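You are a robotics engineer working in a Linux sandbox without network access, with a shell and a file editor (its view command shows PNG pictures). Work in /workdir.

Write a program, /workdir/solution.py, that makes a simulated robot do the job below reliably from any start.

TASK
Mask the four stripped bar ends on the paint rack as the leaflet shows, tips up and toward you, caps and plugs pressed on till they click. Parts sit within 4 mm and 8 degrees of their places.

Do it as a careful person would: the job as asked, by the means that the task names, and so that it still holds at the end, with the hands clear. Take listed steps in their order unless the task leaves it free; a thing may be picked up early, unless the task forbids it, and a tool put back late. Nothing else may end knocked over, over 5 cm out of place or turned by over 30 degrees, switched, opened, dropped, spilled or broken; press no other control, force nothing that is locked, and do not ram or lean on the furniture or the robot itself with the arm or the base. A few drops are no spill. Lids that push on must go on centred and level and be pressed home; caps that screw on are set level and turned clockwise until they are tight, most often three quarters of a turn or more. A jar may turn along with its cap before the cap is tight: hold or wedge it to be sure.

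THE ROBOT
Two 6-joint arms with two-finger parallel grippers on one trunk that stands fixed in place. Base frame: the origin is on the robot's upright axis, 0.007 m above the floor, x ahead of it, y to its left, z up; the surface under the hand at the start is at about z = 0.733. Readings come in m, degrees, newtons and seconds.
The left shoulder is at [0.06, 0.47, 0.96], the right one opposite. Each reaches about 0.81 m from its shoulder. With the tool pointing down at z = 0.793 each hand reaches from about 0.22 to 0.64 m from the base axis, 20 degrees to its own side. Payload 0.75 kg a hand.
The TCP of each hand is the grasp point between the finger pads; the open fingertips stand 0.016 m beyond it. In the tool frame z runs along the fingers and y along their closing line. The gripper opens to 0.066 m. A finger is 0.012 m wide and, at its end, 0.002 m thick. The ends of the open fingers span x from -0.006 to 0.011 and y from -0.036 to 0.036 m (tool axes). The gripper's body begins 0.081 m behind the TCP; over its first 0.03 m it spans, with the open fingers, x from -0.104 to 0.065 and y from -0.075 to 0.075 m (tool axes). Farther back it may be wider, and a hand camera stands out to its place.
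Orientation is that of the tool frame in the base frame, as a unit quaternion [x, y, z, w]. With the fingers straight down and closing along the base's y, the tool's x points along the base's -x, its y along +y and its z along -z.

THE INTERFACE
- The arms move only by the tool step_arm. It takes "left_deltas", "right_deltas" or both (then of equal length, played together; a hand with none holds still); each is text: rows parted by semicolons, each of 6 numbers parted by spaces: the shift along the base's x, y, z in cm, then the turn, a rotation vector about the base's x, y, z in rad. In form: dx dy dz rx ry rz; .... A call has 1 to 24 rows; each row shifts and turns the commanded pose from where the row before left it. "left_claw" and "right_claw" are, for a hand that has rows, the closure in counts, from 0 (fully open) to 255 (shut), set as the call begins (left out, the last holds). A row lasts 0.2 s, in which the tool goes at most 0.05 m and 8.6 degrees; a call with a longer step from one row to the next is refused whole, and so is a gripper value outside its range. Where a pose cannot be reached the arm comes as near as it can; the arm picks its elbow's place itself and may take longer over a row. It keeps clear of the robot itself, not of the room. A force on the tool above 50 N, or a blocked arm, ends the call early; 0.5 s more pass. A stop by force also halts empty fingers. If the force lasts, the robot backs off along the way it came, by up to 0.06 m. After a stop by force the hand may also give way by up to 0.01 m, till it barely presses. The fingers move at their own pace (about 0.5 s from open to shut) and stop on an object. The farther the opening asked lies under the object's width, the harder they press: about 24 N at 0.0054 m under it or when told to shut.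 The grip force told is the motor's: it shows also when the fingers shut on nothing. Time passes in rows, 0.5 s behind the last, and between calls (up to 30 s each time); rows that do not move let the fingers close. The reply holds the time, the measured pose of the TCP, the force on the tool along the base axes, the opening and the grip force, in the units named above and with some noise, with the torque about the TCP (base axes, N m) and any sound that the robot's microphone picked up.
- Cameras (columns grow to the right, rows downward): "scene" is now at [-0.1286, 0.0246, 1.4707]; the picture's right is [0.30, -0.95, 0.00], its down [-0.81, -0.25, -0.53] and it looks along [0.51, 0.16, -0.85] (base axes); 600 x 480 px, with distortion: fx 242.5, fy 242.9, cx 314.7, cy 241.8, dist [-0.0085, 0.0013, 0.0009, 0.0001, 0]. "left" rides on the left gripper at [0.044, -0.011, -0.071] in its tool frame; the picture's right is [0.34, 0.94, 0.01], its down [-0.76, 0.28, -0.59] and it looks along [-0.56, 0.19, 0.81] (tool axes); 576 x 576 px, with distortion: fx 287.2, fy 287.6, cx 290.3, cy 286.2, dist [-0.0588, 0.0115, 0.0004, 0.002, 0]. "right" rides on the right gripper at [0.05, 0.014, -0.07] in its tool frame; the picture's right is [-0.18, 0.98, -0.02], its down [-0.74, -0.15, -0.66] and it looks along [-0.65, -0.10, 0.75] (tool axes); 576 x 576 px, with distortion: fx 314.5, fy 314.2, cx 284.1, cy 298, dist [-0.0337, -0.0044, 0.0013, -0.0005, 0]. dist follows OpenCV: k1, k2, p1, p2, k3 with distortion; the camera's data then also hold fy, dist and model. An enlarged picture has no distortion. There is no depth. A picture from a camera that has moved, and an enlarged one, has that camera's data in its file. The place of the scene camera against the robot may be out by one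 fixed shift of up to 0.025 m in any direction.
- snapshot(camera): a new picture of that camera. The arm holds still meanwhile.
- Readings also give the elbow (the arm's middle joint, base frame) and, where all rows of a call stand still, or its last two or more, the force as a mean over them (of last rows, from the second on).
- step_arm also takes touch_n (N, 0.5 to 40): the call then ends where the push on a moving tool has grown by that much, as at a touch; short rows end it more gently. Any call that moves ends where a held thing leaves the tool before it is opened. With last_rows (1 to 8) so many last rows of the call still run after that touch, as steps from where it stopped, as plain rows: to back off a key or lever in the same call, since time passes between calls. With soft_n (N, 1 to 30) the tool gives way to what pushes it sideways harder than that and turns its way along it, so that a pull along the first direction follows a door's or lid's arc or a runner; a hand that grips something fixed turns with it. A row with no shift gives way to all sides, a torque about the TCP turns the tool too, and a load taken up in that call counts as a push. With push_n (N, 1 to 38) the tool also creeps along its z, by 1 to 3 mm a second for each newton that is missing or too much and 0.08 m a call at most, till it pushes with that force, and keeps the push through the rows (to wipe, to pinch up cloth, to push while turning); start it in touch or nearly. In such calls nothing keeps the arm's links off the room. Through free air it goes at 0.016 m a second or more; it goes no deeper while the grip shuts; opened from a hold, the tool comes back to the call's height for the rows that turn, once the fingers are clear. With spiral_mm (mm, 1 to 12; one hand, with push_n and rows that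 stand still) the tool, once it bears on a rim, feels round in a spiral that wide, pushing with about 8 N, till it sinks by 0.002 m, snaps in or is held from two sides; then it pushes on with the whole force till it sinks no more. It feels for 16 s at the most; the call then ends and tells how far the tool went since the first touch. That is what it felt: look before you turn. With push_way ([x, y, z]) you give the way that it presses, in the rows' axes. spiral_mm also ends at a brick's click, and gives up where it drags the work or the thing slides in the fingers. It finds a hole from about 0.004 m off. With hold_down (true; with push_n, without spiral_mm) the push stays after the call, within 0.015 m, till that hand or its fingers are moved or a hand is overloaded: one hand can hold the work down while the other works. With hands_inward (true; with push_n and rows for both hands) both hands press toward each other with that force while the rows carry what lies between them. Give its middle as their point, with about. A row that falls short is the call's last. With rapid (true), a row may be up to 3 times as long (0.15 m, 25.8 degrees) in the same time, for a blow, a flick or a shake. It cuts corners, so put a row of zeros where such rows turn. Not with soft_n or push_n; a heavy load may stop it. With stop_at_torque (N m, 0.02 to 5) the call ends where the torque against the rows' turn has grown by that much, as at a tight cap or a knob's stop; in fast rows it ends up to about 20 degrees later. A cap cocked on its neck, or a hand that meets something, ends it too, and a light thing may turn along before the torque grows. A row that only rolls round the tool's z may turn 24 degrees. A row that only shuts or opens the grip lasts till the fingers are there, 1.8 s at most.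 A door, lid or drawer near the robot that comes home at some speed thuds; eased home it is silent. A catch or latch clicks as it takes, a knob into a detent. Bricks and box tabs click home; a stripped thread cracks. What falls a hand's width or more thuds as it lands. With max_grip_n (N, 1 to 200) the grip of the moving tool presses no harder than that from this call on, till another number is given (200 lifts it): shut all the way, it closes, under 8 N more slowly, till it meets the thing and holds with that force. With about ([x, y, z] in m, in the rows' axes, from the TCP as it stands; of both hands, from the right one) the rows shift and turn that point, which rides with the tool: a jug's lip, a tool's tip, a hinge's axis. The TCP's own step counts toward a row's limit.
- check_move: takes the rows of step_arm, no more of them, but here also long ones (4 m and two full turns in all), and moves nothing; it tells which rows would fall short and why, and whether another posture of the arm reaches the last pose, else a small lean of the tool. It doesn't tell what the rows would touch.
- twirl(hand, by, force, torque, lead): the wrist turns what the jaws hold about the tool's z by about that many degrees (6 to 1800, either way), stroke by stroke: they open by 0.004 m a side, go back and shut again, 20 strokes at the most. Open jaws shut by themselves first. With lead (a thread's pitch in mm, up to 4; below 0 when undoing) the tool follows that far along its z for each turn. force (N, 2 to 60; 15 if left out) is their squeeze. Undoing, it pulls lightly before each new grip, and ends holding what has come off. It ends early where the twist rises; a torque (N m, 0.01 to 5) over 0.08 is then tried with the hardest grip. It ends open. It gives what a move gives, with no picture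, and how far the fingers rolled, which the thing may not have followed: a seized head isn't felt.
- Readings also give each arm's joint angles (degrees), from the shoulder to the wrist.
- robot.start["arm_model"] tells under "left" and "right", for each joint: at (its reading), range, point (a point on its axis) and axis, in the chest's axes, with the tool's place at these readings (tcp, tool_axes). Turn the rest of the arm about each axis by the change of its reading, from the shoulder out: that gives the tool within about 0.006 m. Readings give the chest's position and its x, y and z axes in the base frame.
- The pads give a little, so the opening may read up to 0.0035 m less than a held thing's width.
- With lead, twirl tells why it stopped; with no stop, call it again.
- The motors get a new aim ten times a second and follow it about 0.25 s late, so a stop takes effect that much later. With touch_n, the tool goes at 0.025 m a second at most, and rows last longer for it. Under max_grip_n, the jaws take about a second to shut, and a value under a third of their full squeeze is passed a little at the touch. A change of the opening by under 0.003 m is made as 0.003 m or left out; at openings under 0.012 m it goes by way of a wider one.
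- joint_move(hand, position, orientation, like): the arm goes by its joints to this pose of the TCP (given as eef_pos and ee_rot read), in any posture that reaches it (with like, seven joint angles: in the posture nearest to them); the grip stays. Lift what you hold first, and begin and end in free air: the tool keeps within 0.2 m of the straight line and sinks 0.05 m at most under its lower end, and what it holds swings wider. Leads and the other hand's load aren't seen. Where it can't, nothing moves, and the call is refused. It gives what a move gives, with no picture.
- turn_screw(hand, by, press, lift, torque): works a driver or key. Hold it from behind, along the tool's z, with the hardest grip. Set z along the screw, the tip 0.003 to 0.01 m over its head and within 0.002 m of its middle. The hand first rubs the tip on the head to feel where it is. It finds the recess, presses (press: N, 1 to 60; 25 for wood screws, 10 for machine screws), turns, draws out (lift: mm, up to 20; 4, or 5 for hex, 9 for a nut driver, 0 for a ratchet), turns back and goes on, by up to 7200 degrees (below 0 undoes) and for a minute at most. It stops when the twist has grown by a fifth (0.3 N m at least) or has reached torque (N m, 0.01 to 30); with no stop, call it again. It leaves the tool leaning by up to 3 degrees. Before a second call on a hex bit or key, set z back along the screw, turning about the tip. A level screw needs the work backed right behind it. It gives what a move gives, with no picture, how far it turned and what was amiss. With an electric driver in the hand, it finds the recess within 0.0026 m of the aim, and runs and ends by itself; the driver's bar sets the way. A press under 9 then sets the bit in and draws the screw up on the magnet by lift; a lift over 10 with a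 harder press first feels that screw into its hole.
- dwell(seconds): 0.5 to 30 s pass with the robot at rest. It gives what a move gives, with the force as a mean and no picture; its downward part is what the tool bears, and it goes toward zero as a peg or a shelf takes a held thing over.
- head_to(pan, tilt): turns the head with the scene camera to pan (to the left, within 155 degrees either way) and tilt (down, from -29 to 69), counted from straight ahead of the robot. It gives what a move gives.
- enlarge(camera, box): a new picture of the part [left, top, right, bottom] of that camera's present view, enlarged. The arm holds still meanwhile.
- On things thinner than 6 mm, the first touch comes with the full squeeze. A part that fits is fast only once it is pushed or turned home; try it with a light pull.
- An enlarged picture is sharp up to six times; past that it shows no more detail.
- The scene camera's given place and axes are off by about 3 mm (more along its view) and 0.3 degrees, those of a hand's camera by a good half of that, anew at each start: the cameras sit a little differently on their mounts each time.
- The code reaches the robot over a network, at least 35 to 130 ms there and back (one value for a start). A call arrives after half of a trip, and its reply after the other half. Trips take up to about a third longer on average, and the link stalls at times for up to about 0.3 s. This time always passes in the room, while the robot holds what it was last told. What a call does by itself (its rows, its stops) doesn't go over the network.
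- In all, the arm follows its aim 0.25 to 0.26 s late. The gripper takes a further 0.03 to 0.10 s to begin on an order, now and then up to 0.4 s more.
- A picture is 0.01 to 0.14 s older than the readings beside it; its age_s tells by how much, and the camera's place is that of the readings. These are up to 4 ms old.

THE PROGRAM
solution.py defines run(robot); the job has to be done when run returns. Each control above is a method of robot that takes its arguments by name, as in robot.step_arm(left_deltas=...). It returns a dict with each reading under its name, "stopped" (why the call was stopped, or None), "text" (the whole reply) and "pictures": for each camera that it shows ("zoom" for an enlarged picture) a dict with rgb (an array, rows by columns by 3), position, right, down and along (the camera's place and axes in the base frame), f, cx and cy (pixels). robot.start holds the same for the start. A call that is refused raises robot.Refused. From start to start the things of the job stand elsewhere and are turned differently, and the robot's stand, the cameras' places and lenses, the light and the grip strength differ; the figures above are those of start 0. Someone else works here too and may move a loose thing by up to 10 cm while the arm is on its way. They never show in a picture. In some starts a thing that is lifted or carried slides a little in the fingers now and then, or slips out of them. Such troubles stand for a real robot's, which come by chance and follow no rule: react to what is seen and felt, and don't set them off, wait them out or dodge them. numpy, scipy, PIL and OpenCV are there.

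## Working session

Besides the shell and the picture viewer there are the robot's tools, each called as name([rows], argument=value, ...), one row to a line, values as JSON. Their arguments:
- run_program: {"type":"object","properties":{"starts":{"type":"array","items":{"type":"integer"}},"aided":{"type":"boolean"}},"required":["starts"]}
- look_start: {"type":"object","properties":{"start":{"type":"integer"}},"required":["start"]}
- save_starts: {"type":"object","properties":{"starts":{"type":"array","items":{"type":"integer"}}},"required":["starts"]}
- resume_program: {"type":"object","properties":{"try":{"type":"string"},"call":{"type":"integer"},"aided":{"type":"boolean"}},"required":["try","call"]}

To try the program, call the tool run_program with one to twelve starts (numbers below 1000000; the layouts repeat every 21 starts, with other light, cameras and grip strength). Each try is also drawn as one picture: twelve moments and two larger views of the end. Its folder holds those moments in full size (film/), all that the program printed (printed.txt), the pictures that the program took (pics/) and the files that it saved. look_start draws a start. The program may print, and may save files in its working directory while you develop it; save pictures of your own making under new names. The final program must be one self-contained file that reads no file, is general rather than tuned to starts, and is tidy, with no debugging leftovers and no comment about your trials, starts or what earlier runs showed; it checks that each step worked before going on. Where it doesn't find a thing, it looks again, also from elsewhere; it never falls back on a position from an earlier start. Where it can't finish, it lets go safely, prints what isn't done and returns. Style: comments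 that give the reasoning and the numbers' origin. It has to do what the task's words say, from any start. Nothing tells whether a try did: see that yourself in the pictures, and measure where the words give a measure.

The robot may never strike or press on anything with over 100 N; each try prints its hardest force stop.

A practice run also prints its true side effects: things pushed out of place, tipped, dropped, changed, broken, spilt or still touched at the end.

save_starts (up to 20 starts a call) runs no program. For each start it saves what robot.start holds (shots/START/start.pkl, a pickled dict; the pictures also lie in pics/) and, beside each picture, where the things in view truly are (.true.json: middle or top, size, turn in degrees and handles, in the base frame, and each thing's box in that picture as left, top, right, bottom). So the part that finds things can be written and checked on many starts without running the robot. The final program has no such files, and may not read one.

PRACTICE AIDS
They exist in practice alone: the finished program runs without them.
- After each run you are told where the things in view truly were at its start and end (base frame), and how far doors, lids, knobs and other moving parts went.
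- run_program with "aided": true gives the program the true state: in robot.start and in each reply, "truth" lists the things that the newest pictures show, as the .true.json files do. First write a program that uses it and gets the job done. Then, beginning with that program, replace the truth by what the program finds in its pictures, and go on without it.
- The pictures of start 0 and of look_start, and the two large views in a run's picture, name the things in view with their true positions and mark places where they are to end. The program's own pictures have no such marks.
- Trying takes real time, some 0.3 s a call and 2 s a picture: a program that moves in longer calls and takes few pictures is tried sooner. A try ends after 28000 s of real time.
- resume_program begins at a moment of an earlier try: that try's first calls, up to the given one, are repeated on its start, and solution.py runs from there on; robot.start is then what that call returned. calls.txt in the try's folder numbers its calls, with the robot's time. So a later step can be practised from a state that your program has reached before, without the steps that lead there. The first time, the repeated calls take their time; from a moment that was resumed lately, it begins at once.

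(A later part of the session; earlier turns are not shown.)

```bash
cd /workdir && cat src/g_plan.py
```

```text
# ---------------------------------------------------------------- planning

class Clutter:
    """All that is on the table besides the job's things, as an upper bound on its height."""
    CELL = 4  # mm

    def __init__(self, world, picture):
        view = TopView(world, picture)
        size = (view.SIZE[1] // self.CELL, view.SIZE[0] // self.CELL)
        light = np.log(cv2.resize(view.rgb, size, interpolation=cv2.INTER_AREA) + 8.0)
        covered = cv2.erode(cv2.resize(view.covered, size), np.ones((3, 3))) > 0
        # Most of the middle is bare table. Shadows dim it, but hardly change its tint.
        light -= np.median(light[35:110, 60:-60].reshape(-1, 3), 0)
        brightness = light.mean(2)
        bare = (np.linalg.norm(light - brightness[..., None], axis=2) < .1) & (brightness > -.8) & (brightness < .5)
        ours = np.zeros(bare.shape, np.uint8)
        for thing in world.known():
            pixels = view.pixels(world.skin(thing.shape, world.pose(thing))) / self.CELL
            ours[tuple(np.clip(pixels, 0, np.subtract(size, 1)).astype(int).T[::-1])] = 1
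        bare = np.uint8(bare & covered) | cv2.dilate(ours, np.ones((7, 7)))
        self.bare = cv2.morphologyEx(cv2.morphologyEx(bare, cv2.MORPH_CLOSE, np.ones((3, 3))),
                                     cv2.MORPH_OPEN, np.ones((3, 3)))
        # Nothing stands before the table's near edge. Elsewhere a thing can be only as tall
        # as the column over its place shows no bare table behind it.
        taken = np.uint8((self.bare == 0) & (np.maximum.accumulate(self.bare, 0) > 0) & covered)
        nadir = (view.eye[:2] - view.CORNER)[::-1] / MM / self.CELL
        column, self.height = taken.copy(), np.zeros(bare.shape, np.float32)
        for height in np.arange(.01, .3, .01):
            self.height[column > 0] = height
            zoom = view.magnification(height)
            column &= cv2.warpAffine(taken, np.c_[np.eye(2) * zoom, nadir * (1 - zoom)], size,
                                     flags=cv2.INTER_NEAREST | cv2.WARP_INVERSE_MAP, borderValue=1)
        self.height = cv2.dilate(self.height, np.ones((5, 5)))

    def cells(self, points):
        cells = (points[:, :2] - TopView.CORNER) / MM / self.CELL
        return tuple(np.clip(cells, 0, np.subtract(self.bare.shape, 1)).astype(int).T)


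def hull_points(corners, spacing):
    """Points about that far apart all over the convex hull of the corners."""
    points = []
    for a, b, c in corners[ConvexHull(corners).simplices]:
        u, v = np.meshgrid(*(steps(0, 1, spacing / 2 / np.linalg.norm(edge)) for edge in (b - a, c - a)))
        inside = u + v <= 1
        points.append(a + np.outer(u[inside], b - a) + np.outer(v[inside], c - a))
    points = np.vstack([corners] + points)
    return points[np.unique(np.round(points / spacing), axis=0, return_index=True)[1]]


def box_points(box, spacing):
    return hull_points(np.array([(x, y, z) for x in box[0] for y in box[1] for z in box[2]]), spacing)


FINGER_POINTS = hull_points(FINGER_CORNERS, 7 * MM)
BODY_POINTS = np.vstack([box_points(box, 14 * MM) for box in HAND_BOXES])
CAMERA_POINTS = box_points(MM * np.array([(-16, 15), (-11, 11), (-24, 4)]), 8 * MM)  # round its lens


def body_points(world, side):
    return np.vstack([BODY_POINTS, CAMERA_POINTS + world.mounts[side][:3, 3]])


def finger_points(opening):
    finger = FINGER_POINTS + EY * opening / 2
    return np.vstack([finger, finger * [1, -1, 1]])


# For each kind, in mm: the width where it is gripped, and the heights between which the fingertips stay.
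WIDTH = {"spindle": 21.1, "collar": 6.0, "bar": 21.6, "cap": 32.1, "plug": 21.7}
GRIP_BAND = {"spindle": (38, 62), "collar": (3.3, 5.3), "cap": (4, 12), "plug": (STEM + 3, 23)}
PAD = np.array([3.5, 0, 10]) * MM  # the middle of the pads' ends in the tool frame
TIP_CORNERS = np.array([[-2.5, 0, 15.7], [10, 0, 15.7]]) * MM
PLAY = 5 * MM                      # each open finger's distance from the part
HOVER = 45 * MM                    # the fingers are clear of any part this far back from its grip

# Ways to have the fingers at a part: its poses in the tool frame (n x 4 x 4), their costs, the opening.
Ways = namedtuple("Ways", "held costs opening")


def tool_turn(pitch, spin=0, roll=0):
    return rot(EX * roll * DEG) @ rot(EZ * spin * DEG) @ rot(EY * (180 - pitch) * DEG)


def round_grasps(kind, scale):
    """The pads close across the body, and the tool leans by a pitch about their line.

    The rack lies beyond the reach of an upright tool, so parts are taken at the lean they go on
    with. The steep pitches are for parts that lie on their side or their top.
    """
    low, high = np.array(GRIP_BAND[kind]) * scale * MM
    for pitch, shallow in product(range(-56, 57, 8), (0, 1)):  # a shallow grip helps where room is short
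        R = tool_turn(pitch)
        height = low + shallow * .45 * (high - low) - ((TIP_CORNERS - PAD) @ R[2]).min()
        grip, cost = np.array([shallow * pitch / 24 * MM, 0, height]), .6 * (pitch / 45) ** 2 + shallow
        if kind == "collar":
            # The rubber ring is taken by its wall, to stay round. Only a fingertip's lower corner reaches it.
            back = (R @ [6 * MM * np.clip(pitch / 45, -1, 1), 0, 5.7 * MM])[0]
            yield from ((grip + (-back, wall * scale * MM, 0), R, cost) for wall in (-13, 13))
        else:
            yield grip, R, cost
    for pitch, sign in product((72, 90, 108, 124, 132), () if kind == "collar" else (1, -1)):
        R = tool_turn(pitch * sign)
        yield EZ * (high - ((TIP_CORNERS - PAD) @ R[2]).max() if pitch > 120 else (low + high) / 2), R, 1


def bar_grasps(scale):
    """The pads close across the level tube, best at the centre of gravity, 50 mm from the ring's axis."""
    for x, spin, roll, pitch in product((36, 50, 62), (0, 180), range(-32, 33, 8), range(-48, 49, 8)):
        R, up = tool_turn(pitch, spin, roll), rot(EX * roll * DEG)[:, 2]
        grip = np.array([x, 0, TUBE_HEIGHT]) * scale * MM
        # The lower fingertip has to clear the table, and both have to reach past the tube's middle.
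        lowest = grip[2] + ((TIP_CORNERS - PAD) @ R[2]).min() - abs(R[2, 1]) * (TUBE_RADIUS * scale * MM + PLAY + 2 * MM)
        rise = max(0, 3 * MM - lowest) / up[2]
        past = -((TIP_CORNERS - PAD) @ R.T @ up).min() - rise
        if past > 2 * MM:
            # At a steep pitch the bar's own tip blocks the camera.
            yield grip + up * rise, R, (.4 * (roll / 20) ** 2 + (max(abs(pitch) - 25, 0) / 15) ** 2
                                        + .6 * (x != 50) + max(0, 2 - past / (2.5 * MM)))


def grasps(kind, scale):
    grips, turns, costs = zip(*(bar_grasps(scale) if kind == "bar" else round_grasps(kind, scale)))
    held = [inverse(frame(grip - R @ PAD, R)) for grip, R in zip(grips, turns)]
    return Ways(np.array(held), np.array(costs), WIDTH[kind] * scale * MM + 2 * PLAY)


def presses(kind, scale):
    """The fingertips' outer corners bear on the middle of a cap, or astride the spindle on a collar."""
    height, opening = (CAP_HEIGHT, 6) if kind == "cap" else (COLLAR_HEIGHT, 26)
    pitches = np.arange(16, 57, 8)
    held = [inverse(frame(EZ * height * scale * MM - R @ TIP_CORNERS[1], R)) for R in map(tool_turn, pitches)]
    return Ways(np.array(held), (pitches / 35) ** 2, opening * scale * MM)


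def posture_cost(q, spare=1):
    """Keeps away from a stretched elbow and a straight wrist, where small moves go badly."""
    elbow, wrist = q[..., 2] / DEG, abs(q[..., 4]) / DEG
    cost = ((np.maximum(60 - elbow, 0) / 18) ** 2 + (np.maximum(elbow - 140, 0) / 15) ** 2
            + (np.maximum(30 - wrist, 0) / 15) ** 2 + .1 * q[..., 3] ** 2 + .05 * q[..., 5] ** 2)
    margin = spare * np.array([8, 1, 8, 8, 8, 8]) * DEG
    fine = ((q > JOINT_LOW + margin) & (q < JOINT_HIGH - margin)).all(-1) & (elbow > 22 + 6 * spare) & (wrist > 5 + 5 * spare)
    return np.where(fine, cost, np.inf)


class Room:
    """What the hand has to keep clear of: the table, the clutter, the things and the parts planned as (kind, seat)."""

    def __init__(self, world, clutter, without=(), planned=()):
        self.world, self.clutter = world, clutter
        bodies = [(thing.shape, world.pose(thing)) for thing in world.known() if thing not in without and not thing.hand]
        bodies += [(SHAPES[kind], world.seat(kind, number)) for kind, number in planned]
        self.points = np.vstack([world.skin(shape, pose) for shape, pose in bodies])
        self.tree = cKDTree(self.points, balanced_tree=False, compact_nodes=True)
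        self.top = self.points[:, 2].max()

    def gaps(self, points):
        """Each point's distance from the table and the things, up to 25 mm."""
        gaps = np.minimum(points[:, 2] - self.world.table, .025)
        low = points[:, 2] < self.top + .025
        gaps[low] = np.minimum(gaps[low], self.tree.query(points[low], distance_upper_bound=.025)[0])
        return gaps

    def in_clutter(self, points):
        """How deep the points reach under the clutter's greatest possible height."""
        height = self.clutter.height[self.clutter.cells(points)]
        return (height - (points[:, 2] - self.world.table))[height > 0].max(initial=0)

    def hand_cost(self, side, tool, opening, way_out):
        """What it costs to have the open hand there and along its way out."""
        hand = np.vstack([finger_points(opening), body_points(self.world, side)])
        tips = np.tile(hand[:, 2] > -25 * MM, 3)
        points = np.vstack([apply(tool, hand) + way_out * part for part in (0, .35, 1)])
        gaps = self.gaps(points)
        # The fingertips are placed to about 1 mm; the rest is known and modelled less well.
        tip_gap, other_gap, depth = gaps[tips].min() - 1.2 * MM, gaps[~tips].min() - 4 * MM, self.in_clutter(points)
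        if min(tip_gap, other_gap) < 0:
            return np.inf
        return np.exp(-tip_gap / (1.5 * MM)) + 3 * np.exp(-other_gap / (4 * MM)) + (depth > 0) * (3 + depth / .01)


def way_up(tools):
    """From a grip to where the hand hovers: as straight up as it can while the part is between the pads."""
    closing = tools[..., :3, 1]
    return unit(EZ - closing * closing[..., 2:]) * HOVER


def way_off(world, kind, seat):
    """From a seat back to where the part hangs 18 mm clear of it."""
    return seat[:3, 2] * (TRAVEL[kind] * world.scale + 18) * MM


def let_go_at(world, kind):
    """How far short of home a part is let go. A collar has a finger in it, and slides down by itself."""
    return (TRAVEL[kind] * world.scale - 3.5) * MM if kind == "collar" else 0


class Station:
    """All the ways in which one arm could be at a part in one pose: costs per way and spin.

    The clearance of a way is worked out only when it looks the best one.
    """
    GUESS = .5  # what the clearance costs where there is fair room

    def __init__(self, room, side, planner, pose, way_out):
        self.room, self.side, self.opening = room, side, planner.ways.opening
        self.poses = pose @ planner.spins
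        self.tools = self.poses @ np.linalg.inv(planner.ways.held)[:, None]
        self.ways_out = way_up(self.tools) if way_out is None else way_out + np.zeros(self.tools.shape[:2] + (3,))
        back = self.tools.copy()
        back[..., :3, 3] += self.ways_out
        q = arm_joints(side, self.tools)
        q_back = arm_joints(side, back, q[..., 3])
        self.cost = (posture_cost(q) + posture_cost(q_back)) / 2 + self.GUESS
        # The wrist must not swing through its straight position on the way, nor the tool point upward.
        self.cost[(abs(q - q_back).max(-1) > 50 * DEG) | (q[..., 4] * q_back[..., 4] < 0) | (back[..., 2, 2] > 0)] = np.inf
        if planner.kind == "plug" and way_out is not None:
            # Only with level fingers does the camera see a tube's mouth past the neighbouring tubes.
            self.cost += (self.tools[..., 2, 1] / .2) ** 4
        self.checked = ~np.isfinite(self.cost)

    def check(self, way):
        """Work out the clearance of this way's best spin; False if that was done before."""
        entry = way, self.cost[way].argmin()
        if self.checked[entry]:
            return False
        cost = self.room.hand_cost(self.side, self.tools[entry], self.opening, self.ways_out[entry])
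        self.cost[entry] += max(cost - self.GUESS, 0)
        self.checked[entry] = True
        return True

    def pose(self, way):
        return self.poses[self.cost[way].argmin()]


# One carry: the part's pose in the tool, and its poses (with the spin that suits the arm) at both ends.
Carry = namedtuple("Carry", "cost side held start end")
NO_CARRY = Carry(np.inf, None, None, None, None)


class Planner:
    """Finds carries for the parts of one kind."""

    def __init__(self, world, kind, ways, sides=SIDES):
        self.kind, self.ways, self.sides = kind, ways, sides
        self.spins = np.array([frame(R=rot(EZ * spin * DEG)) for spin in ([0] if kind == "bar" else range(0, 360, 6))])
        own = cKDTree(SHAPES[kind].skin * world.scale)
        self.costs = [ways.costs + np.where([
            own.query(apply(inverse(held), body_points(world, side)), distance_upper_bound=.006)[0].min() < 1
            for held in ways.held], np.inf, 0) for side in sides]

    def stations(self, room, pose, way_out=None):
        return [Station(room, side, self, pose, way_out) for side in self.sides]

    def seat_stations(self, room, number):
        world = room.world
        seat = world.seat(self.kind, number)
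        # The last 3 mm of a collar's way are left out, as its inner finger comes down on the spindle.
        early = seat[:3, 2] * (let_go_at(world, self.kind) + 3 * MM * (self.kind == "collar"))
        return self.stations(room, shifted(seat, early), way_off(world, self.kind, seat) - early)

    def totals(self, *stops):
        return np.array([costs + sum(station.cost.min(1) for station in stations)
                         for costs, *stations in zip(self.costs, *stops)])

    def carry(self, *stops):
        """The cheapest arm and way that serve one or two stops, each given by its stations."""
        while True:
            totals = self.totals(*stops)
            arm, way = np.unravel_index(totals.argmin(), totals.shape)
            if not np.isfinite(totals[arm, way]):
                return NO_CARRY
            if not any(stop[arm].check(way) for stop in stops):
                return Carry(totals[arm, way], self.sides[arm], self.ways.held[way],
                             stops[0][arm].pose(way), stops[-1][arm].pose(way))

    def spots(self, room, poses):
        """Free places on the table for these resting poses, as (cost of the crowding, stations)."""
        world, clutter = room.world, room.clutter
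        free = clutter.bare.copy()
        free[clutter.cells(room.points)] = 0
        space = cv2.distanceTransform(free, cv2.DIST_L2, 5) * clutter.CELL * MM
        places = np.array(list(product(np.arange(.25, .56, .01), np.arange(-.42, .43, .01), [world.table])))
        for pose in poses:
            footprint = world.skin(SHAPES[self.kind], pose)[::25]
            gaps = space[clutter.cells((places[:, None] + footprint).reshape(-1, 3))].reshape(len(places), -1).min(1)
            while gaps.max() > .012:  # the roomiest place, then the roomiest that is well away from it
                place = places[gaps.argmax()]
                yield 3 * np.exp(-gaps.max() / .025), self.stations(room, shifted(pose, place))
                gaps[np.linalg.norm(places - place, axis=1) < .025 * len(poses) ** .5] = 0

    def to_table(self, room, poses, starts=None, ends=None):
        """The best carry from `starts` to a free spot. Its cost includes that of going on to `ends`."""
        starts, ends = ([stations] if stations else [] for stations in (starts, ends))
        hopes = [(crowding + self.totals(*starts, spot).min() + self.totals(spot, *ends).min(), crowding, spot)
                 for crowding, spot in self.spots(room, poses)]
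        best = NO_CARRY
        for tried, (hope, crowding, spot) in enumerate(sorted(hopes, key=lambda entry: entry[0])):
            if hope >= best.cost or tried >= (15 if best.side else 60):
                break
            first = self.carry(*starts, spot)
            cost = first.cost + crowding + (self.carry(spot, *ends).cost if first.side else 0)
            if cost < best.cost:
                best = first._replace(cost=cost)
        return best


def upright_poses(kind):
    return [standing(kind, np.zeros(3), yaw * DEG) for yaw in (range(90, 271, 30) if kind == "bar" else [0])]


class Schedule:
    """Decides which part goes where next."""
    DETOUR = 2.0  # what setting a part down and taking it anew costs beyond the two carries

    def __init__(self, world, clutter):
        self.world, self.clutter = world, clutter
        self.planners = {kind: Planner(world, kind, grasps(kind, world.scale)) for kind in ORDER}

    def room(self, without=(), done=()):
        """The room without some things, and with all seats of some kinds filled."""
        return Room(self.world, self.clutter, without, [(kind, n) for kind in done for n in self.world.open_seats(kind)])

    def relay(self, part, starts, ends):
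        return self.planners[part.kind].to_table(self.room([part], ORDER), upright_poses(part.kind), starts, ends)

    def rescue(self, kind):
        """A part that those of this kind will shut in once they are mounted, and its carry to a free spot."""
        world, stage = self.world, ORDER.index(kind)
        for later, planner in list(self.planners.items())[stage:]:
            gone = [thing for other in ORDER[:ORDER.index(later) + 1] for thing in world.loose(other)]
            then = self.room(gone, [kind])
            parts = sorted(world.loose(later), key=lambda part: world.pose(part)[1, 3])
            for part, number in zip(parts, world.open_seats(later)):
                cost = planner.carry(planner.stations(then, world.pose(part))).cost
                if cost > 3.5 and (later != kind or len(parts) > 1):
                    starts = planner.stations(self.room([part]), world.pose(part))
                    if planner.carry(starts).cost < cost - 1.5:
                        yield part, starts, number

    def next_carry(self, kind):
        """The part to move next, its carry, and the seat that it goes to (None: to the table)."""
        world, planner, hurry = self.world, self.planners[kind], {}
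        for part, starts, number in self.rescue(kind):
            hurry[part] = 10
            if part.kind != kind:
                room = self.room([part], ORDER[:ORDER.index(part.kind)])
                carry = self.relay(part, starts, self.planners[part.kind].seat_stations(room, number))
                if carry.side:
                    return part, carry, None
        parts, numbers = world.loose(kind), world.open_seats(kind)
        room = self.room()
        starts = {part: planner.stations(self.room([part]), world.pose(part)) for part in parts}
        ends = {number: planner.seat_stations(room, number) for number in numbers}
        for number in numbers:  # a seat that its neighbours will crowd comes first
            last = Room(world, self.clutter, parts, [(kind, other) for other in numbers if other != number])
            hurry[number] = (min(planner.carry(planner.seat_stations(last, number)).cost, 20)
                             - min(planner.carry(ends[number]).cost, 20))
        direct = {(part, number): planner.carry(starts[part], ends[number]) for part in parts for number in numbers}
        pairs = min((list(zip(parts, order)) for order in permutations(numbers)),
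                    key=lambda pairs: sum(min(direct[pair].cost, 9) for pair in pairs))
        pairs.sort(key=lambda pair: .1 * min(direct[pair].cost, 9) - hurry.get(pair[0], 0) - hurry[pair[1]])
        for part, number in pairs + list(direct):
            carry = direct[part, number]
            if carry.cost > 6:
                relay = self.relay(part, starts[part], ends[number])
                if relay.cost + self.DETOUR < carry.cost:
                    return part, relay, None
            if carry.side:
                return part, carry, number
        raise Mishap("there is no way to carry a %s to its place" % kind)


def raised(side, q, lift):
    """The joints that put the tool this much higher, drawn in where the arm would get too straight."""
    tool = shifted(arm_pose(side, q)[0], EZ * lift)
    wrist = tool[:3, 3] - HAND * tool[:3, 2] - SHOULDERS[side]
    reach = max(.58, np.linalg.norm(wrist - EZ * lift))
    beyond = max(0, np.hypot(*wrist[:2]) - np.sqrt(reach ** 2 - wrist[2] ** 2))
    return arm_joints(side, shifted(tool, -beyond * unit(wrist * [1, 1, 0])), q[3])


def joint_line(a, b):
    """Rows from a to b (without a), each at most about 4 cm at the tool and 7 degrees in a joint."""
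    n = int(max(abs(b - a)[:3].max() * .6 / .04, abs(b - a).max() / (7 * DEG))) + 1
    return list(np.linspace(a, b, n + 1)[1:])


def route(room, side, start, goal, hand):
    """Joint rows from start to goal that arch over all in the way; hand holds its points and its load's."""
    def tightest(rows):
        points = np.vstack([apply(arm_pose(side, q)[0], hand) for q in rows])
        return room.gaps(points).min() - room.in_clutter(points)

    wanted = min(.02, tightest([start, goal]) - 2 * MM)
    best = -np.inf, None
    heights = [arm_pose(side, q)[0][2, 3] for q in (start, goal)]
    for level in [min(heights)] + list(max(heights) + np.arange(0, .16, .03)):
        corners = [raised(side, q, level - height) for q, height in zip((start, goal), heights) if level > height + .005]
        corners = [start] + corners + [goal]
        rows = np.array([start] + [q for a, b in zip(corners, corners[1:]) for q in joint_line(a, b)])
        gap = tightest(np.vstack([rows, (rows[1:] + rows[:-1]) / 2]))
        if gap > best[0] and (best[1] is None or ((rows > JOINT_LOW) & (rows < JOINT_HIGH)).all()):
            best = gap, eased(rows)[1:]
        if best[0] >= wanted:
            break
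    return best[1]
```

```bash
cd /workdir && cat src/h_arm.py dev/trace.py tools/brief.py tools/log.sh
```

```text
# ---------------------------------------------------------------- moving

def friction(q):
    """How far each joint's command has to lead it to move it, and how far gravity takes it along.

    Measured by reversing the joints; both grow with the lever of the weight that a joint bears.
    """
    forearm = .7 * FOREARM * np.sin(q[1] + q[2])
    whole = forearm + UPPER_ARM[0] * np.cos(q[1]) + UPPER_ARM[2] * np.sin(q[1])
    return (np.array([.12, .5 + 1.65 * whole, .33 + .5 * forearm, .06, .16, .02]) * DEG,
            np.array([0, 3 * whole, 2.7 * forearm, 0, 0, 0]) * DEG)


STIFFNESS = np.array([43, 265, 227, 78, 37, 10.4])      # N m a radian, from how the joints give under load
SCATTER = np.array([.06, .12, .16, .05, .1, .05]) * DEG  # of where a joint that was moved comes to rest
STILL = np.zeros(6)


class Arm:
    """Moves one tool to true poses.

    A joint starts to move only once its command leads it by its friction band. So the rows carry
    that lead along, and turn it round wherever the joint turns round. The joints are also springs
    of very different stiffness: to push straight, each is wound up by its own share of the force.
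    """

    def __init__(self, robot, world, side):
        self.robot, self.world, self.side = robot, world, side
        self.lens = robot.start["pictures"][side]
        self.lead = np.zeros(6)    # command less joint angle, without gravity's share
        self.strain = np.zeros(6)  # the part of the lead that is meant to push
        self.reply = robot.start

    @property
    def q(self):
        return self.world.joints[self.side] + self.world.x[World.OFFSETS[self.side]]

    @property
    def tool(self):
        return self.world.tool(self.side)[0]

    @property
    def opening(self):
        return self.world.opening[self.side]

    def joints_for(self, tool, roll_near):
        q = arm_joints(self.side, nudged(tool, -self.world.x[World.WOBBLE[self.side]]), roll_near)
        if not ((q > JOINT_LOW) & (q < JOINT_HIGH)).all():
            raise Mishap("a pose is out of the %s arm's reach" % self.side)
        return q

    def send(self, rows, opening=None):
        """Play rows of twists (m, rad)."""
        options = {}
        if opening is not None:
            options[self.side + "_claw"] = int(np.clip(round(255 * (1 - opening / WIDEST)), 0, 255))
        for first in range(0, len(rows), 24):
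            options[self.side + "_deltas"] = ";".join(
                "%.2f %.2f %.2f %.3f %.3f %.3f" % (*row[:3] * 100, *row[3:]) for row in rows[first:first + 24])
            self.reply = self.robot.step_arm(**options)
            self.world.read(self.reply)
            if self.reply["stopped"]:  # the robot has set the command to where the arm is
                self.lead, self.strain = friction(self.q)[1], np.zeros(6)
                raise Mishap("the %s arm was %s" % (self.side, self.reply["stopped"]))

    def rows(self, commands):
        """Rows that take the command from the first of these true joint angles through the others."""
        offsets = self.world.x[World.OFFSETS[self.side]]
        at, rows = arm_pose(self.side, commands[0] - offsets)[0], []
        for q in commands[1:]:
            goal = arm_pose(self.side, q - offsets)[0]
            whole = twist_between(at, goal)
            for left in range(int(max(np.linalg.norm(whole[:3]) / .049, np.linalg.norm(whole[3:]) / .147)), -1, -1):
                row = twist_between(at, goal) / (left + 1)
                rows.append(np.r_[row[:3].round(4), row[3:].round(3)])  # as the robot rounds them
                at = nudged(at, rows[-1])
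        return rows

    def follow(self, path, opening=None, strain=None):
        """Go through a list of true joint angles; in touch with something if a strain is given."""
        start = q = self.q
        band, sag = friction(q)
        # A joint that is to stay is eased off its band's edge, or the command's jitter would move it.
        idle = np.maximum(band - 2.5 * SCATTER, 0)
        lead, way = np.clip(self.lead - self.strain, -idle, idle), np.zeros(6)
        commands, strains = [q + self.lead - sag], np.linspace(self.strain, STILL if strain is None else strain, len(path) + 1)
        for goal, self.strain in zip(path, strains[1:]):
            way = np.where(abs(goal - q) > .02 * DEG, np.sign(goal - q), way)
            if len(commands) == 1:
                commands.append(q + np.where(way, way * band, lead) + strains[0] - sag)
            q, (band, sag) = goal, friction(goal)
            commands.append(q + np.where(way, way * band, lead) + self.strain - sag)
        self.send(self.rows(commands) + [STILL], opening)
        self.lead = commands[-1] + sag - self.q
        if strain is None:  # in free air a joint that has moved shows where its band ends
            gone = abs(self.q - start)
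            trust = np.clip(gone / DEG, .4, 1) * (gone > SCATTER / 2) * abs(way)
            self.lead = np.clip(self.lead + trust * (way * band - self.lead), -band, band)

    def line(self, goal, step=10 * MM, **options):
        start, path = self.tool, [self.q]
        whole = twist_between(start, goal)
        n = int(max(np.linalg.norm(whole[:3]) / step, np.linalg.norm(whole[3:]) / .1)) + 1
        for i in range(n):
            path.append(self.joints_for(nudged(start, whole * (i + 1) / n), path[-1][3]))
        self.follow(eased(path)[1:], **options)

    def correction(self, goal, point, axis, across, along):
        """How far the tool's `point` is from where goal puts it, in units of the given distances
        (and of 0.7 degrees), and the joint angles that set it right.

        Each of the big joints scatters by a mm at the tool, so it is moved only where that pays.
        """
        weight = np.eye(6) / (.7 * DEG)
        weight[:3, :3] = (np.eye(3) - np.outer(axis, axis)) / across + np.outer(axis, axis) / along
        weight = weight @ lever(goal[:3, :3] @ point)
        now, per_joint = arm_pose(self.side, self.q)
        error, A = weight @ twist_between(self.tool, goal), weight @ per_joint
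        choices = []
        for big in product((0, 1), repeat=3):
            used, change, rest = A * np.r_[big, 1, 1, 1], np.zeros(6), error
            for _ in range(2):
                change += np.linalg.solve(used.T @ used + np.eye(6) / (8 * DEG) ** 2, used.T @ rest)
                rest = error - weight @ twist_between(now, arm_pose(self.side, self.q + change)[0])
            choices.append((rest @ rest + np.sum((used * SCATTER) ** 2) / 2, tuple(change)))
        return max(np.linalg.norm(error[:3]), np.linalg.norm(error[3:]) / 1.5), self.q + min(choices)[1]

    def settle(self, goal, point=PAD, axis=EZ, across=.7 * MM, along=1.2 * MM, tries=8):
        """Edge the tool on until its `point` is within these distances of where goal puts it."""
        for left in range(tries, -1, -1):
            error, q = self.correction(goal, point, axis, across, along)
            if error < 1 + .08 * (tries - left) or not left:
                return error
            self.follow([q])

    def pushing(self, force, point):
        """The strain with which the tool pushes by this force at its `point`."""
        tool, per_joint = arm_pose(self.side, self.q)
        return force @ (lever(tool[:3, :3] @ point) @ per_joint)[:3] / STIFFNESS

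    def wiggle(self, q, point):
        """A path round these joint angles on which the wrist takes the tool's `point` about 2 mm out."""
        tool, per_joint = arm_pose(self.side, q)
        levers = np.linalg.norm((lever(tool[:3, :3] @ point) @ per_joint)[:3, 3:5], axis=0)
        roll, pitch = np.eye(6)[3:5] * np.minimum(2 * MM / levers, DEG)[:, None]
        return [q + pitch, q + roll, q - pitch, q - roll, q]

    def bear_on(self, q, direction, point, forces):
        """From these joint angles push with each of the forces in turn, till something clicks or gives way."""
        world, (band, sag) = self.world, friction(q)
        snaps, start = world.snaps[world.at_pin], apply(self.tool, point)
        for force in forces:
            self.strain = self.pushing(direction * force, point)
            command = q + self.strain + np.clip(2 * self.strain, -band, band) - sag
            try:
                self.send(self.rows([self.q + self.lead - sag, command]) + [STILL])
            except Mishap:  # the robot's own limit ends the push
                return
            self.lead = command + sag - self.q
            if world.snaps[world.at_pin] > snaps or np.linalg.norm(apply(self.tool, point) - start) > 7 * MM:
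                break
        self.relax()

    def relax(self):
        """Stop pushing, so that the hand won't jump when it lets go."""
        if self.strain.any() or (abs(self.lead) > friction(self.q)[0] + .7 * DEG).any():
            self.follow([self.q], strain=STILL)

    def grip(self, opening):
        try:
            self.send(2 * [STILL], opening)
        except Mishap:  # a jolt as the fingers meet a part can stop the call
            self.send(2 * [STILL], opening)

    def picture(self, points=None):
        """A picture from this hand, enlarged on these points if there are any."""
        world, lens = self.world, self.lens
        size = np.shape(lens["rgb"])[0]
        middle, half = np.full(2, size / 2), size / 2
        if points is not None:
            seen = apply(inverse(self.tool @ world.mounts[self.side]), points)
            seen[:, 2] = np.maximum(seen[:, 2], .02)
            pixels = np.clip(lens["f"] * seen[:, :2] / seen[:, 2:] + (lens["cx"], lens["cy"]), 0, size)
            half = min(np.ptp(pixels, axis=0).max() / 2 + lens["f"] * .025 / seen[:, 2].mean(), half)
            middle = np.clip((pixels.min(0) + pixels.max(0)) / 2, half, size - half)
        box = [int(edge) for edge in np.r_[middle - half, middle + half]]
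        reply = self.robot.enlarge(camera=self.side, box=box)
        world.hear(reply)
        picture = Picture(self.side, reply["pictures"]["zoom"])
        tool = picture.told @ inverse(world.mounts[self.side])
        world.joints[self.side] = refined_joints(self.side, world.joints[self.side], tool)
        world.prepare(picture)
        return picture




# ================================================================ development tracing
import pickle as _pk, time as _tm, traceback as _tb
np.set_printoptions(suppress=True, linewidth=220)
class _D: n=0; job=None; depth=0; clock=0; log=[]
def say(*a): print('%4d %6.1f '%(_D.n,_D.clock)+'  '*_D.depth,*a,file=open('say.txt','a'))
def _nm(t): return '%s%d'%(t.kind,(t.slot.start-56)//6%4)
def _tw(t): return '%s %s'%((t[:3]/MM).round(1),(t[3:]/DEG).round(1))
def _s(a):
    if isinstance(a,Thing): return _nm(a)
    if isinstance(a,Arm): return a.side
    if isinstance(a,Carry): return 'carry(%s %.1f pitch %.0f from %s to %s)'%(a.side,a.cost,np.degrees(np.arctan2(-a.held[0,2],-a.held[2,2])),a.start[:3,3].round(3),a.end[:3,3].round(3)) if a.side else 'none'
    if isinstance(a,(tuple,list)): return '('+','.join(_s(x) for x in a)+')'
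    if isinstance(a,np.ndarray): return str(a[:3,3].round(4)) if a.shape==(4,4) else str(a.round(3)) if a.size<7 else '..'
    if isinstance(a,float): return '%.4g'%a
    if isinstance(a,(Picture,dict)): return '.'
    return str(a)
class _Robot:
    def __init__(s,r): s._r=r; s.start=r.start; s.Refused=r.Refused
    def __getattr__(s,name):
        def f(**k):
            r=getattr(s._r,name)(**k);_D.n+=1;_D.clock=r.get('clock',_D.clock);_D.log.append((name,k,{a:b for a,b in r.items() if a not in('pictures','truth')}))
            if 'truth' in r: _D.truth=r['truth']
            if name=='step_arm':
                ex=[l for l in r['text'].split('\n') if not l.startswith(('left_','right_','clock','chest','head','truth')) and 'joints allow a turn' not in l and 'stops so far' not in l]
                if ex or r['stopped']: say('!!',r['stopped'],ex)
            return r
        return f
def _wrap(cls,name,after=None,quiet=False):
    if not hasattr(cls,name): return
    f=getattr(cls,name)
    def g(self,*a,**k):
        if not quiet: say(name,*[_s(x) for x in a])
        _D.depth+=not quiet;n0=_D.n;t0=_tm.process_time()
        try: r=f(self,*a,**k)
        except Mishap as e:
            if not hasattr(e,'said'): e.said=1;say('MISHAP',e)
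            raise
        finally: _D.depth-=not quiet
        if after: after(self,r,a,k,_D.n-n0,_tm.process_time()-t0)
        return r
    setattr(cls,name,g)
def _overlay(W,p,seen,tag=''):
    im=(255*(p.rgb/255.)**.75).astype(np.uint8)
    for t in W.known():
        if any(c[0] is t for c in p.covers):
            for u in p.outline(t.shape,W.expected(p,t)[0],t)[1]: cv2.circle(im,tuple(int(a) for a in u*16),10 if p.camera=='scene' else 18,(0,255,0) if t in seen else (255,0,255),-1,cv2.LINE_AA,4)
    cv2.imwrite('o%04d%s.jpg'%(_D.n,tag),im[:,:,::-1],[cv2.IMWRITE_JPEG_QUALITY,88])
_obs=World.observe
def _observe(W,p,things,*a,**k):
    x0=W.x.copy();seen=_obs(W,p,things,*a,**k);miss=[_nm(t) for t in things if t not in seen and W.in_view(p,t) is not None]
    say('see',p.camera,' '.join('%s:%.0f/%.0f'%(_nm(t),s.quality*100,(s.misfit(W.expected(p,t)[0])**2).sum()) for t,s in seen.items()),'MISS '+','.join(miss) if miss else '',*(['wob',_tw(W.x[W.WOBBLE[p.camera]])] if p.camera!='scene' else []),*['| %s moved %s'%(_nm(t),_tw((W.x-x0)[t.slot])) for t in seen if t.hand or np.abs((W.x-x0)[t.slot][:3]).max()>.7*MM and _D.n>45])
    _overlay(W,p,seen);return seen
World.observe=_observe
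def _F(a): return 'F %s w %.1f/%.1f'%(np.array(a.reply[a.side+'_ft_force']),a.opening/MM,a.reply[a.side+'_gripper_force'])
_wrap(Arm,'settle',lambda s,r,a,k,n,t:say('settle',n,_tw(twist_between(a[0],s.tool)),'q',(s.q/DEG).round()),True)
_wrap(Arm,'line',lambda s,r,a,k,n,t:say('line',a[0][:3,3].round(4),_tw(twist_between(a[0],s.tool)),_F(s)),True)
_wrap(Arm,'grip',lambda s,r,a,k,n,t:say('grip %.1f'%(a[0]/MM),_F(s)),True)
_wrap(Job,'travel',lambda s,r,a,k,n,t:say('travel',a[0].side,a[1][:3,3].round(3),_tw(twist_between(a[1],a[0].tool)),'q',(a[0].q/DEG).round(),'cpu %.1f'%t),True)
_wrap(Job,'inspect',lambda s,r,a,k,n,t:say('inspect',_nm(a[1]),'proud %.1f'%(s.world.proud(a[1])/MM),'home',a[1].home,'owed',s.world.clicks_owed(a[1].seat),'skew',[round(float(s.world.skew(b)/DEG),1) for b in s.world.known('bar') if b.seat==a[1].seat]),True)
_wrap(World,'sight',lambda s,r,a,k,n,t:say('sight',_nm(a[1]),r and 'q %.2f'%r.quality,r and _tw(both(s.pose(a[1]).T)@twist_between(s.pose(a[1]),s.from_picture(a[0],r.pose)))) or setattr(_D,'pic',a[0]),True)
_wrap(Job,'look_at_held',lambda s,r,a,k,n,t:say('held',_nm(a[1]),_tw(s.world.x[a[1].slot]),'w %.1f'%(a[0].opening/MM)),True)
def _trail(name,fmt):
    cls=Job if hasattr(Job,name) else Arm;f=getattr(cls,name)
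    def g(self,*a,**k):
        arm=a[0] if cls is Job else self;out=[];snd=arm.send
        def send(*b,**kk):
            try: snd(*b,**kk)
            finally: out.append(fmt(arm,a))
        arm.send=send
        try: return f(self,*a,**k)
        finally: del arm.send;say(name,' '.join(out))
    setattr(cls,name,g)
def _off(arm,home,point,axis): d=(apply(arm.tool,point)-apply(home,point))/MM;return '%.1f/%.1f'%(d@axis,np.linalg.norm(d-(d@axis)*axis))
_trail('slide',lambda arm,a:_off(arm,*a[1:4])+'*'*int(arm.strain.any()))
_trail('bear_on',lambda arm,a:_off(arm,arm_pose(arm.side,a[0])[0],a[2],-a[1])+':%.0fN'%(-np.array(arm.reply[arm.side+'_ft_force'])@a[1]))
for _n in('pick','recover','drag','set_down','mount','press','get_to_know','overview','take_stock','reseat','clear_way'): _wrap(Job,_n)
_wrap(Job,'next_carry',lambda s,r,a,k,n,t:say('PLAN',_s(r),'cpu %.1f'%t),True)
_wrap(Job,'get_to_know',lambda s,r,a,k,n,t:say('known',len(s.world.known()),'off',(s.world.x[:12]/DEG).round(2),'sd',(np.sqrt(np.diag(s.world.P))[:12]/DEG).round(2),'z %.4f k %.4f'%(s.world.table,s.world.scale)) or cv2.imwrite('clutter.png',np.vstack([s.clutter.bare[::-1,::-1]*255,np.uint8(np.sqrt(s.clutter.height[::-1,::-1]/.3)*255)])),True)
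_init=Job.__init__
def _ji(s,r): _D.job=s;_init(s,r)
Job.__init__=_ji
def _snap(J):
    W=J.world;return dict(n=_D.n,x=W.x.copy(),P=W.P.copy(),mounts=W.mounts,joints=dict(W.joints),opening=dict(W.opening),last=dict(W.last_look),snd=(W.at_pin,W.snaps,W.pops),things=[{k:v for k,v in t.__dict__.items() if k!='shape'} for t in W.things],clutter=J.clutter.__dict__,wide={k:v for k,v in J.wide.__dict__.items() if k not in('rgb','smooth','covers')},arms={h:dict({k:v for k,v in a.__dict__.items() if k not in('robot','world','reply','lens','send')},lens={k:(np.zeros((576,576,0)) if k=='rgb' else v) for k,v in a.lens.items()}) for h,a in J.arms.items()},clock=_D.clock)
def _restore(S,robot):
    J=Job.__new__(Job);W=World.__new__(World);_D.job=J;J.robot=robot;J.world=W;W.x,W.P,W.mounts,W.joints,W.opening,W.last_look=[S[k] for k in('x','P','mounts','joints','opening','last')];W.things=[];W.at_pin,W.snaps,W.pops=S.get('snd',(None,Counter(),Counter()))
    for d in S['things']: t=Thing(d['kind'],d['slot']);t.__dict__.update(d);W.things.append(t)
    W.rack,W.holder=W.things[:2];J.clutter=Clutter.__new__(Clutter);J.clutter.__dict__.update(S['clutter']);J.wide=Picture.__new__(Picture);J.wide.__dict__.update(S['wide']);J.arms={}
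    for h in SIDES:
        class R: start=dict(robot.start if robot else {},pictures={h:S['arms'][h]['lens']})
        a=J.arms[h]=Arm(R,W,h);a.robot=robot;a.__dict__.update(S['arms'][h])
    if hasattr(J,'fresh'): J.fresh()
    _D.n=S['n'];return J
_nc=Job.next_carry
def _next(J,*a,**k):
    if J.robot: _pk.dump(_snap(J),open('s%04d.pkl'%_D.n,'wb'))
    return _nc(J,*a,**k)
Job.next_carry=_next
_run=run
def run(robot):
    robot=_Robot(robot);t0=_tm.time()
    try:
        if RESUME:
            cv2.setNumThreads(1);J=_restore(_pk.load(open(RESUME,'rb')),robot);J.world.read(robot.start);J.get_to_know=lambda:None;(experiment if 'experiment' in globals() else Job.run)(J)
        else: _run(robot)
    except Exception: say(_tb.format_exc());print(_tb.format_exc()[-300:])
    finally:
        if _D.job and _D.job.clutter: _pk.dump(_snap(_D.job),open('s%04d.pkl'%_D.n,'wb'))
        _pk.dump(_D.log,open('log.pkl','wb'));say('END cpu %.0f real %.0f'%(_tm.process_time(),_tm.time()-t0))
# brief.py run... : one line per op (only the unusual ones unless -v)
import sys,re
V='-v' in sys.argv
for r in [a for a in sys.argv[1:] if a!='-v']:
    L=[re.sub(' +',' ',l.strip()) for l in open('/workdir/runs/%s/say.txt'%r)];out=[];slides=0;cur=''
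    for l in L:
        p=l.split(' ',2)
        if len(p)<3 or not p[0].isdigit():
            if 'Error' in l: out.append(l[:100])
            continue
        n,t=p[0],p[2]
        if t.startswith('PLAN'): cur=t[6:].split(',')[0];slides=0;V and out.append('\n'+n+':'+cur)
        elif t.startswith('slide'):
            slides+=1
            if slides>1: out.append('%s:retry-%s'%(n,cur))
        elif t.startswith('MISHAP'): out.append('%s:[%s %s]'%(n,cur,t[7:90]))
        elif t.startswith(('press','reseat','drag')): slides=-9;cur=t.split()[1];(V or not t.startswith('press cap')) and out.append(n+':'+t.replace(' ','-'))
        elif t.startswith('!!') and (V or "None ['heard: snap']" not in t): out.append(n+':'+(t[3:110] if t[3:7]!='None' else t[9:70]))
        elif t.startswith('END'): out.append('%s/%ss %s'%(n,p[1],t))
    print(r,' '.join(out))
#!/bin/bash
# log.sh run [from] [to] [width]
grep -v '^  File\|^    [a-zA-Z~^]\|^   *[~^]' /workdir/runs/$1/say.txt | awk -v a=${2:-0} -v b=${3:-99999} '($1+0>=a && $1+0<=b) || $1!~/^[0-9]/' | sed 's/  */ /g;s/\[ /[/g;s/ \]/]/g' | cut -c1-${4:-170}
```

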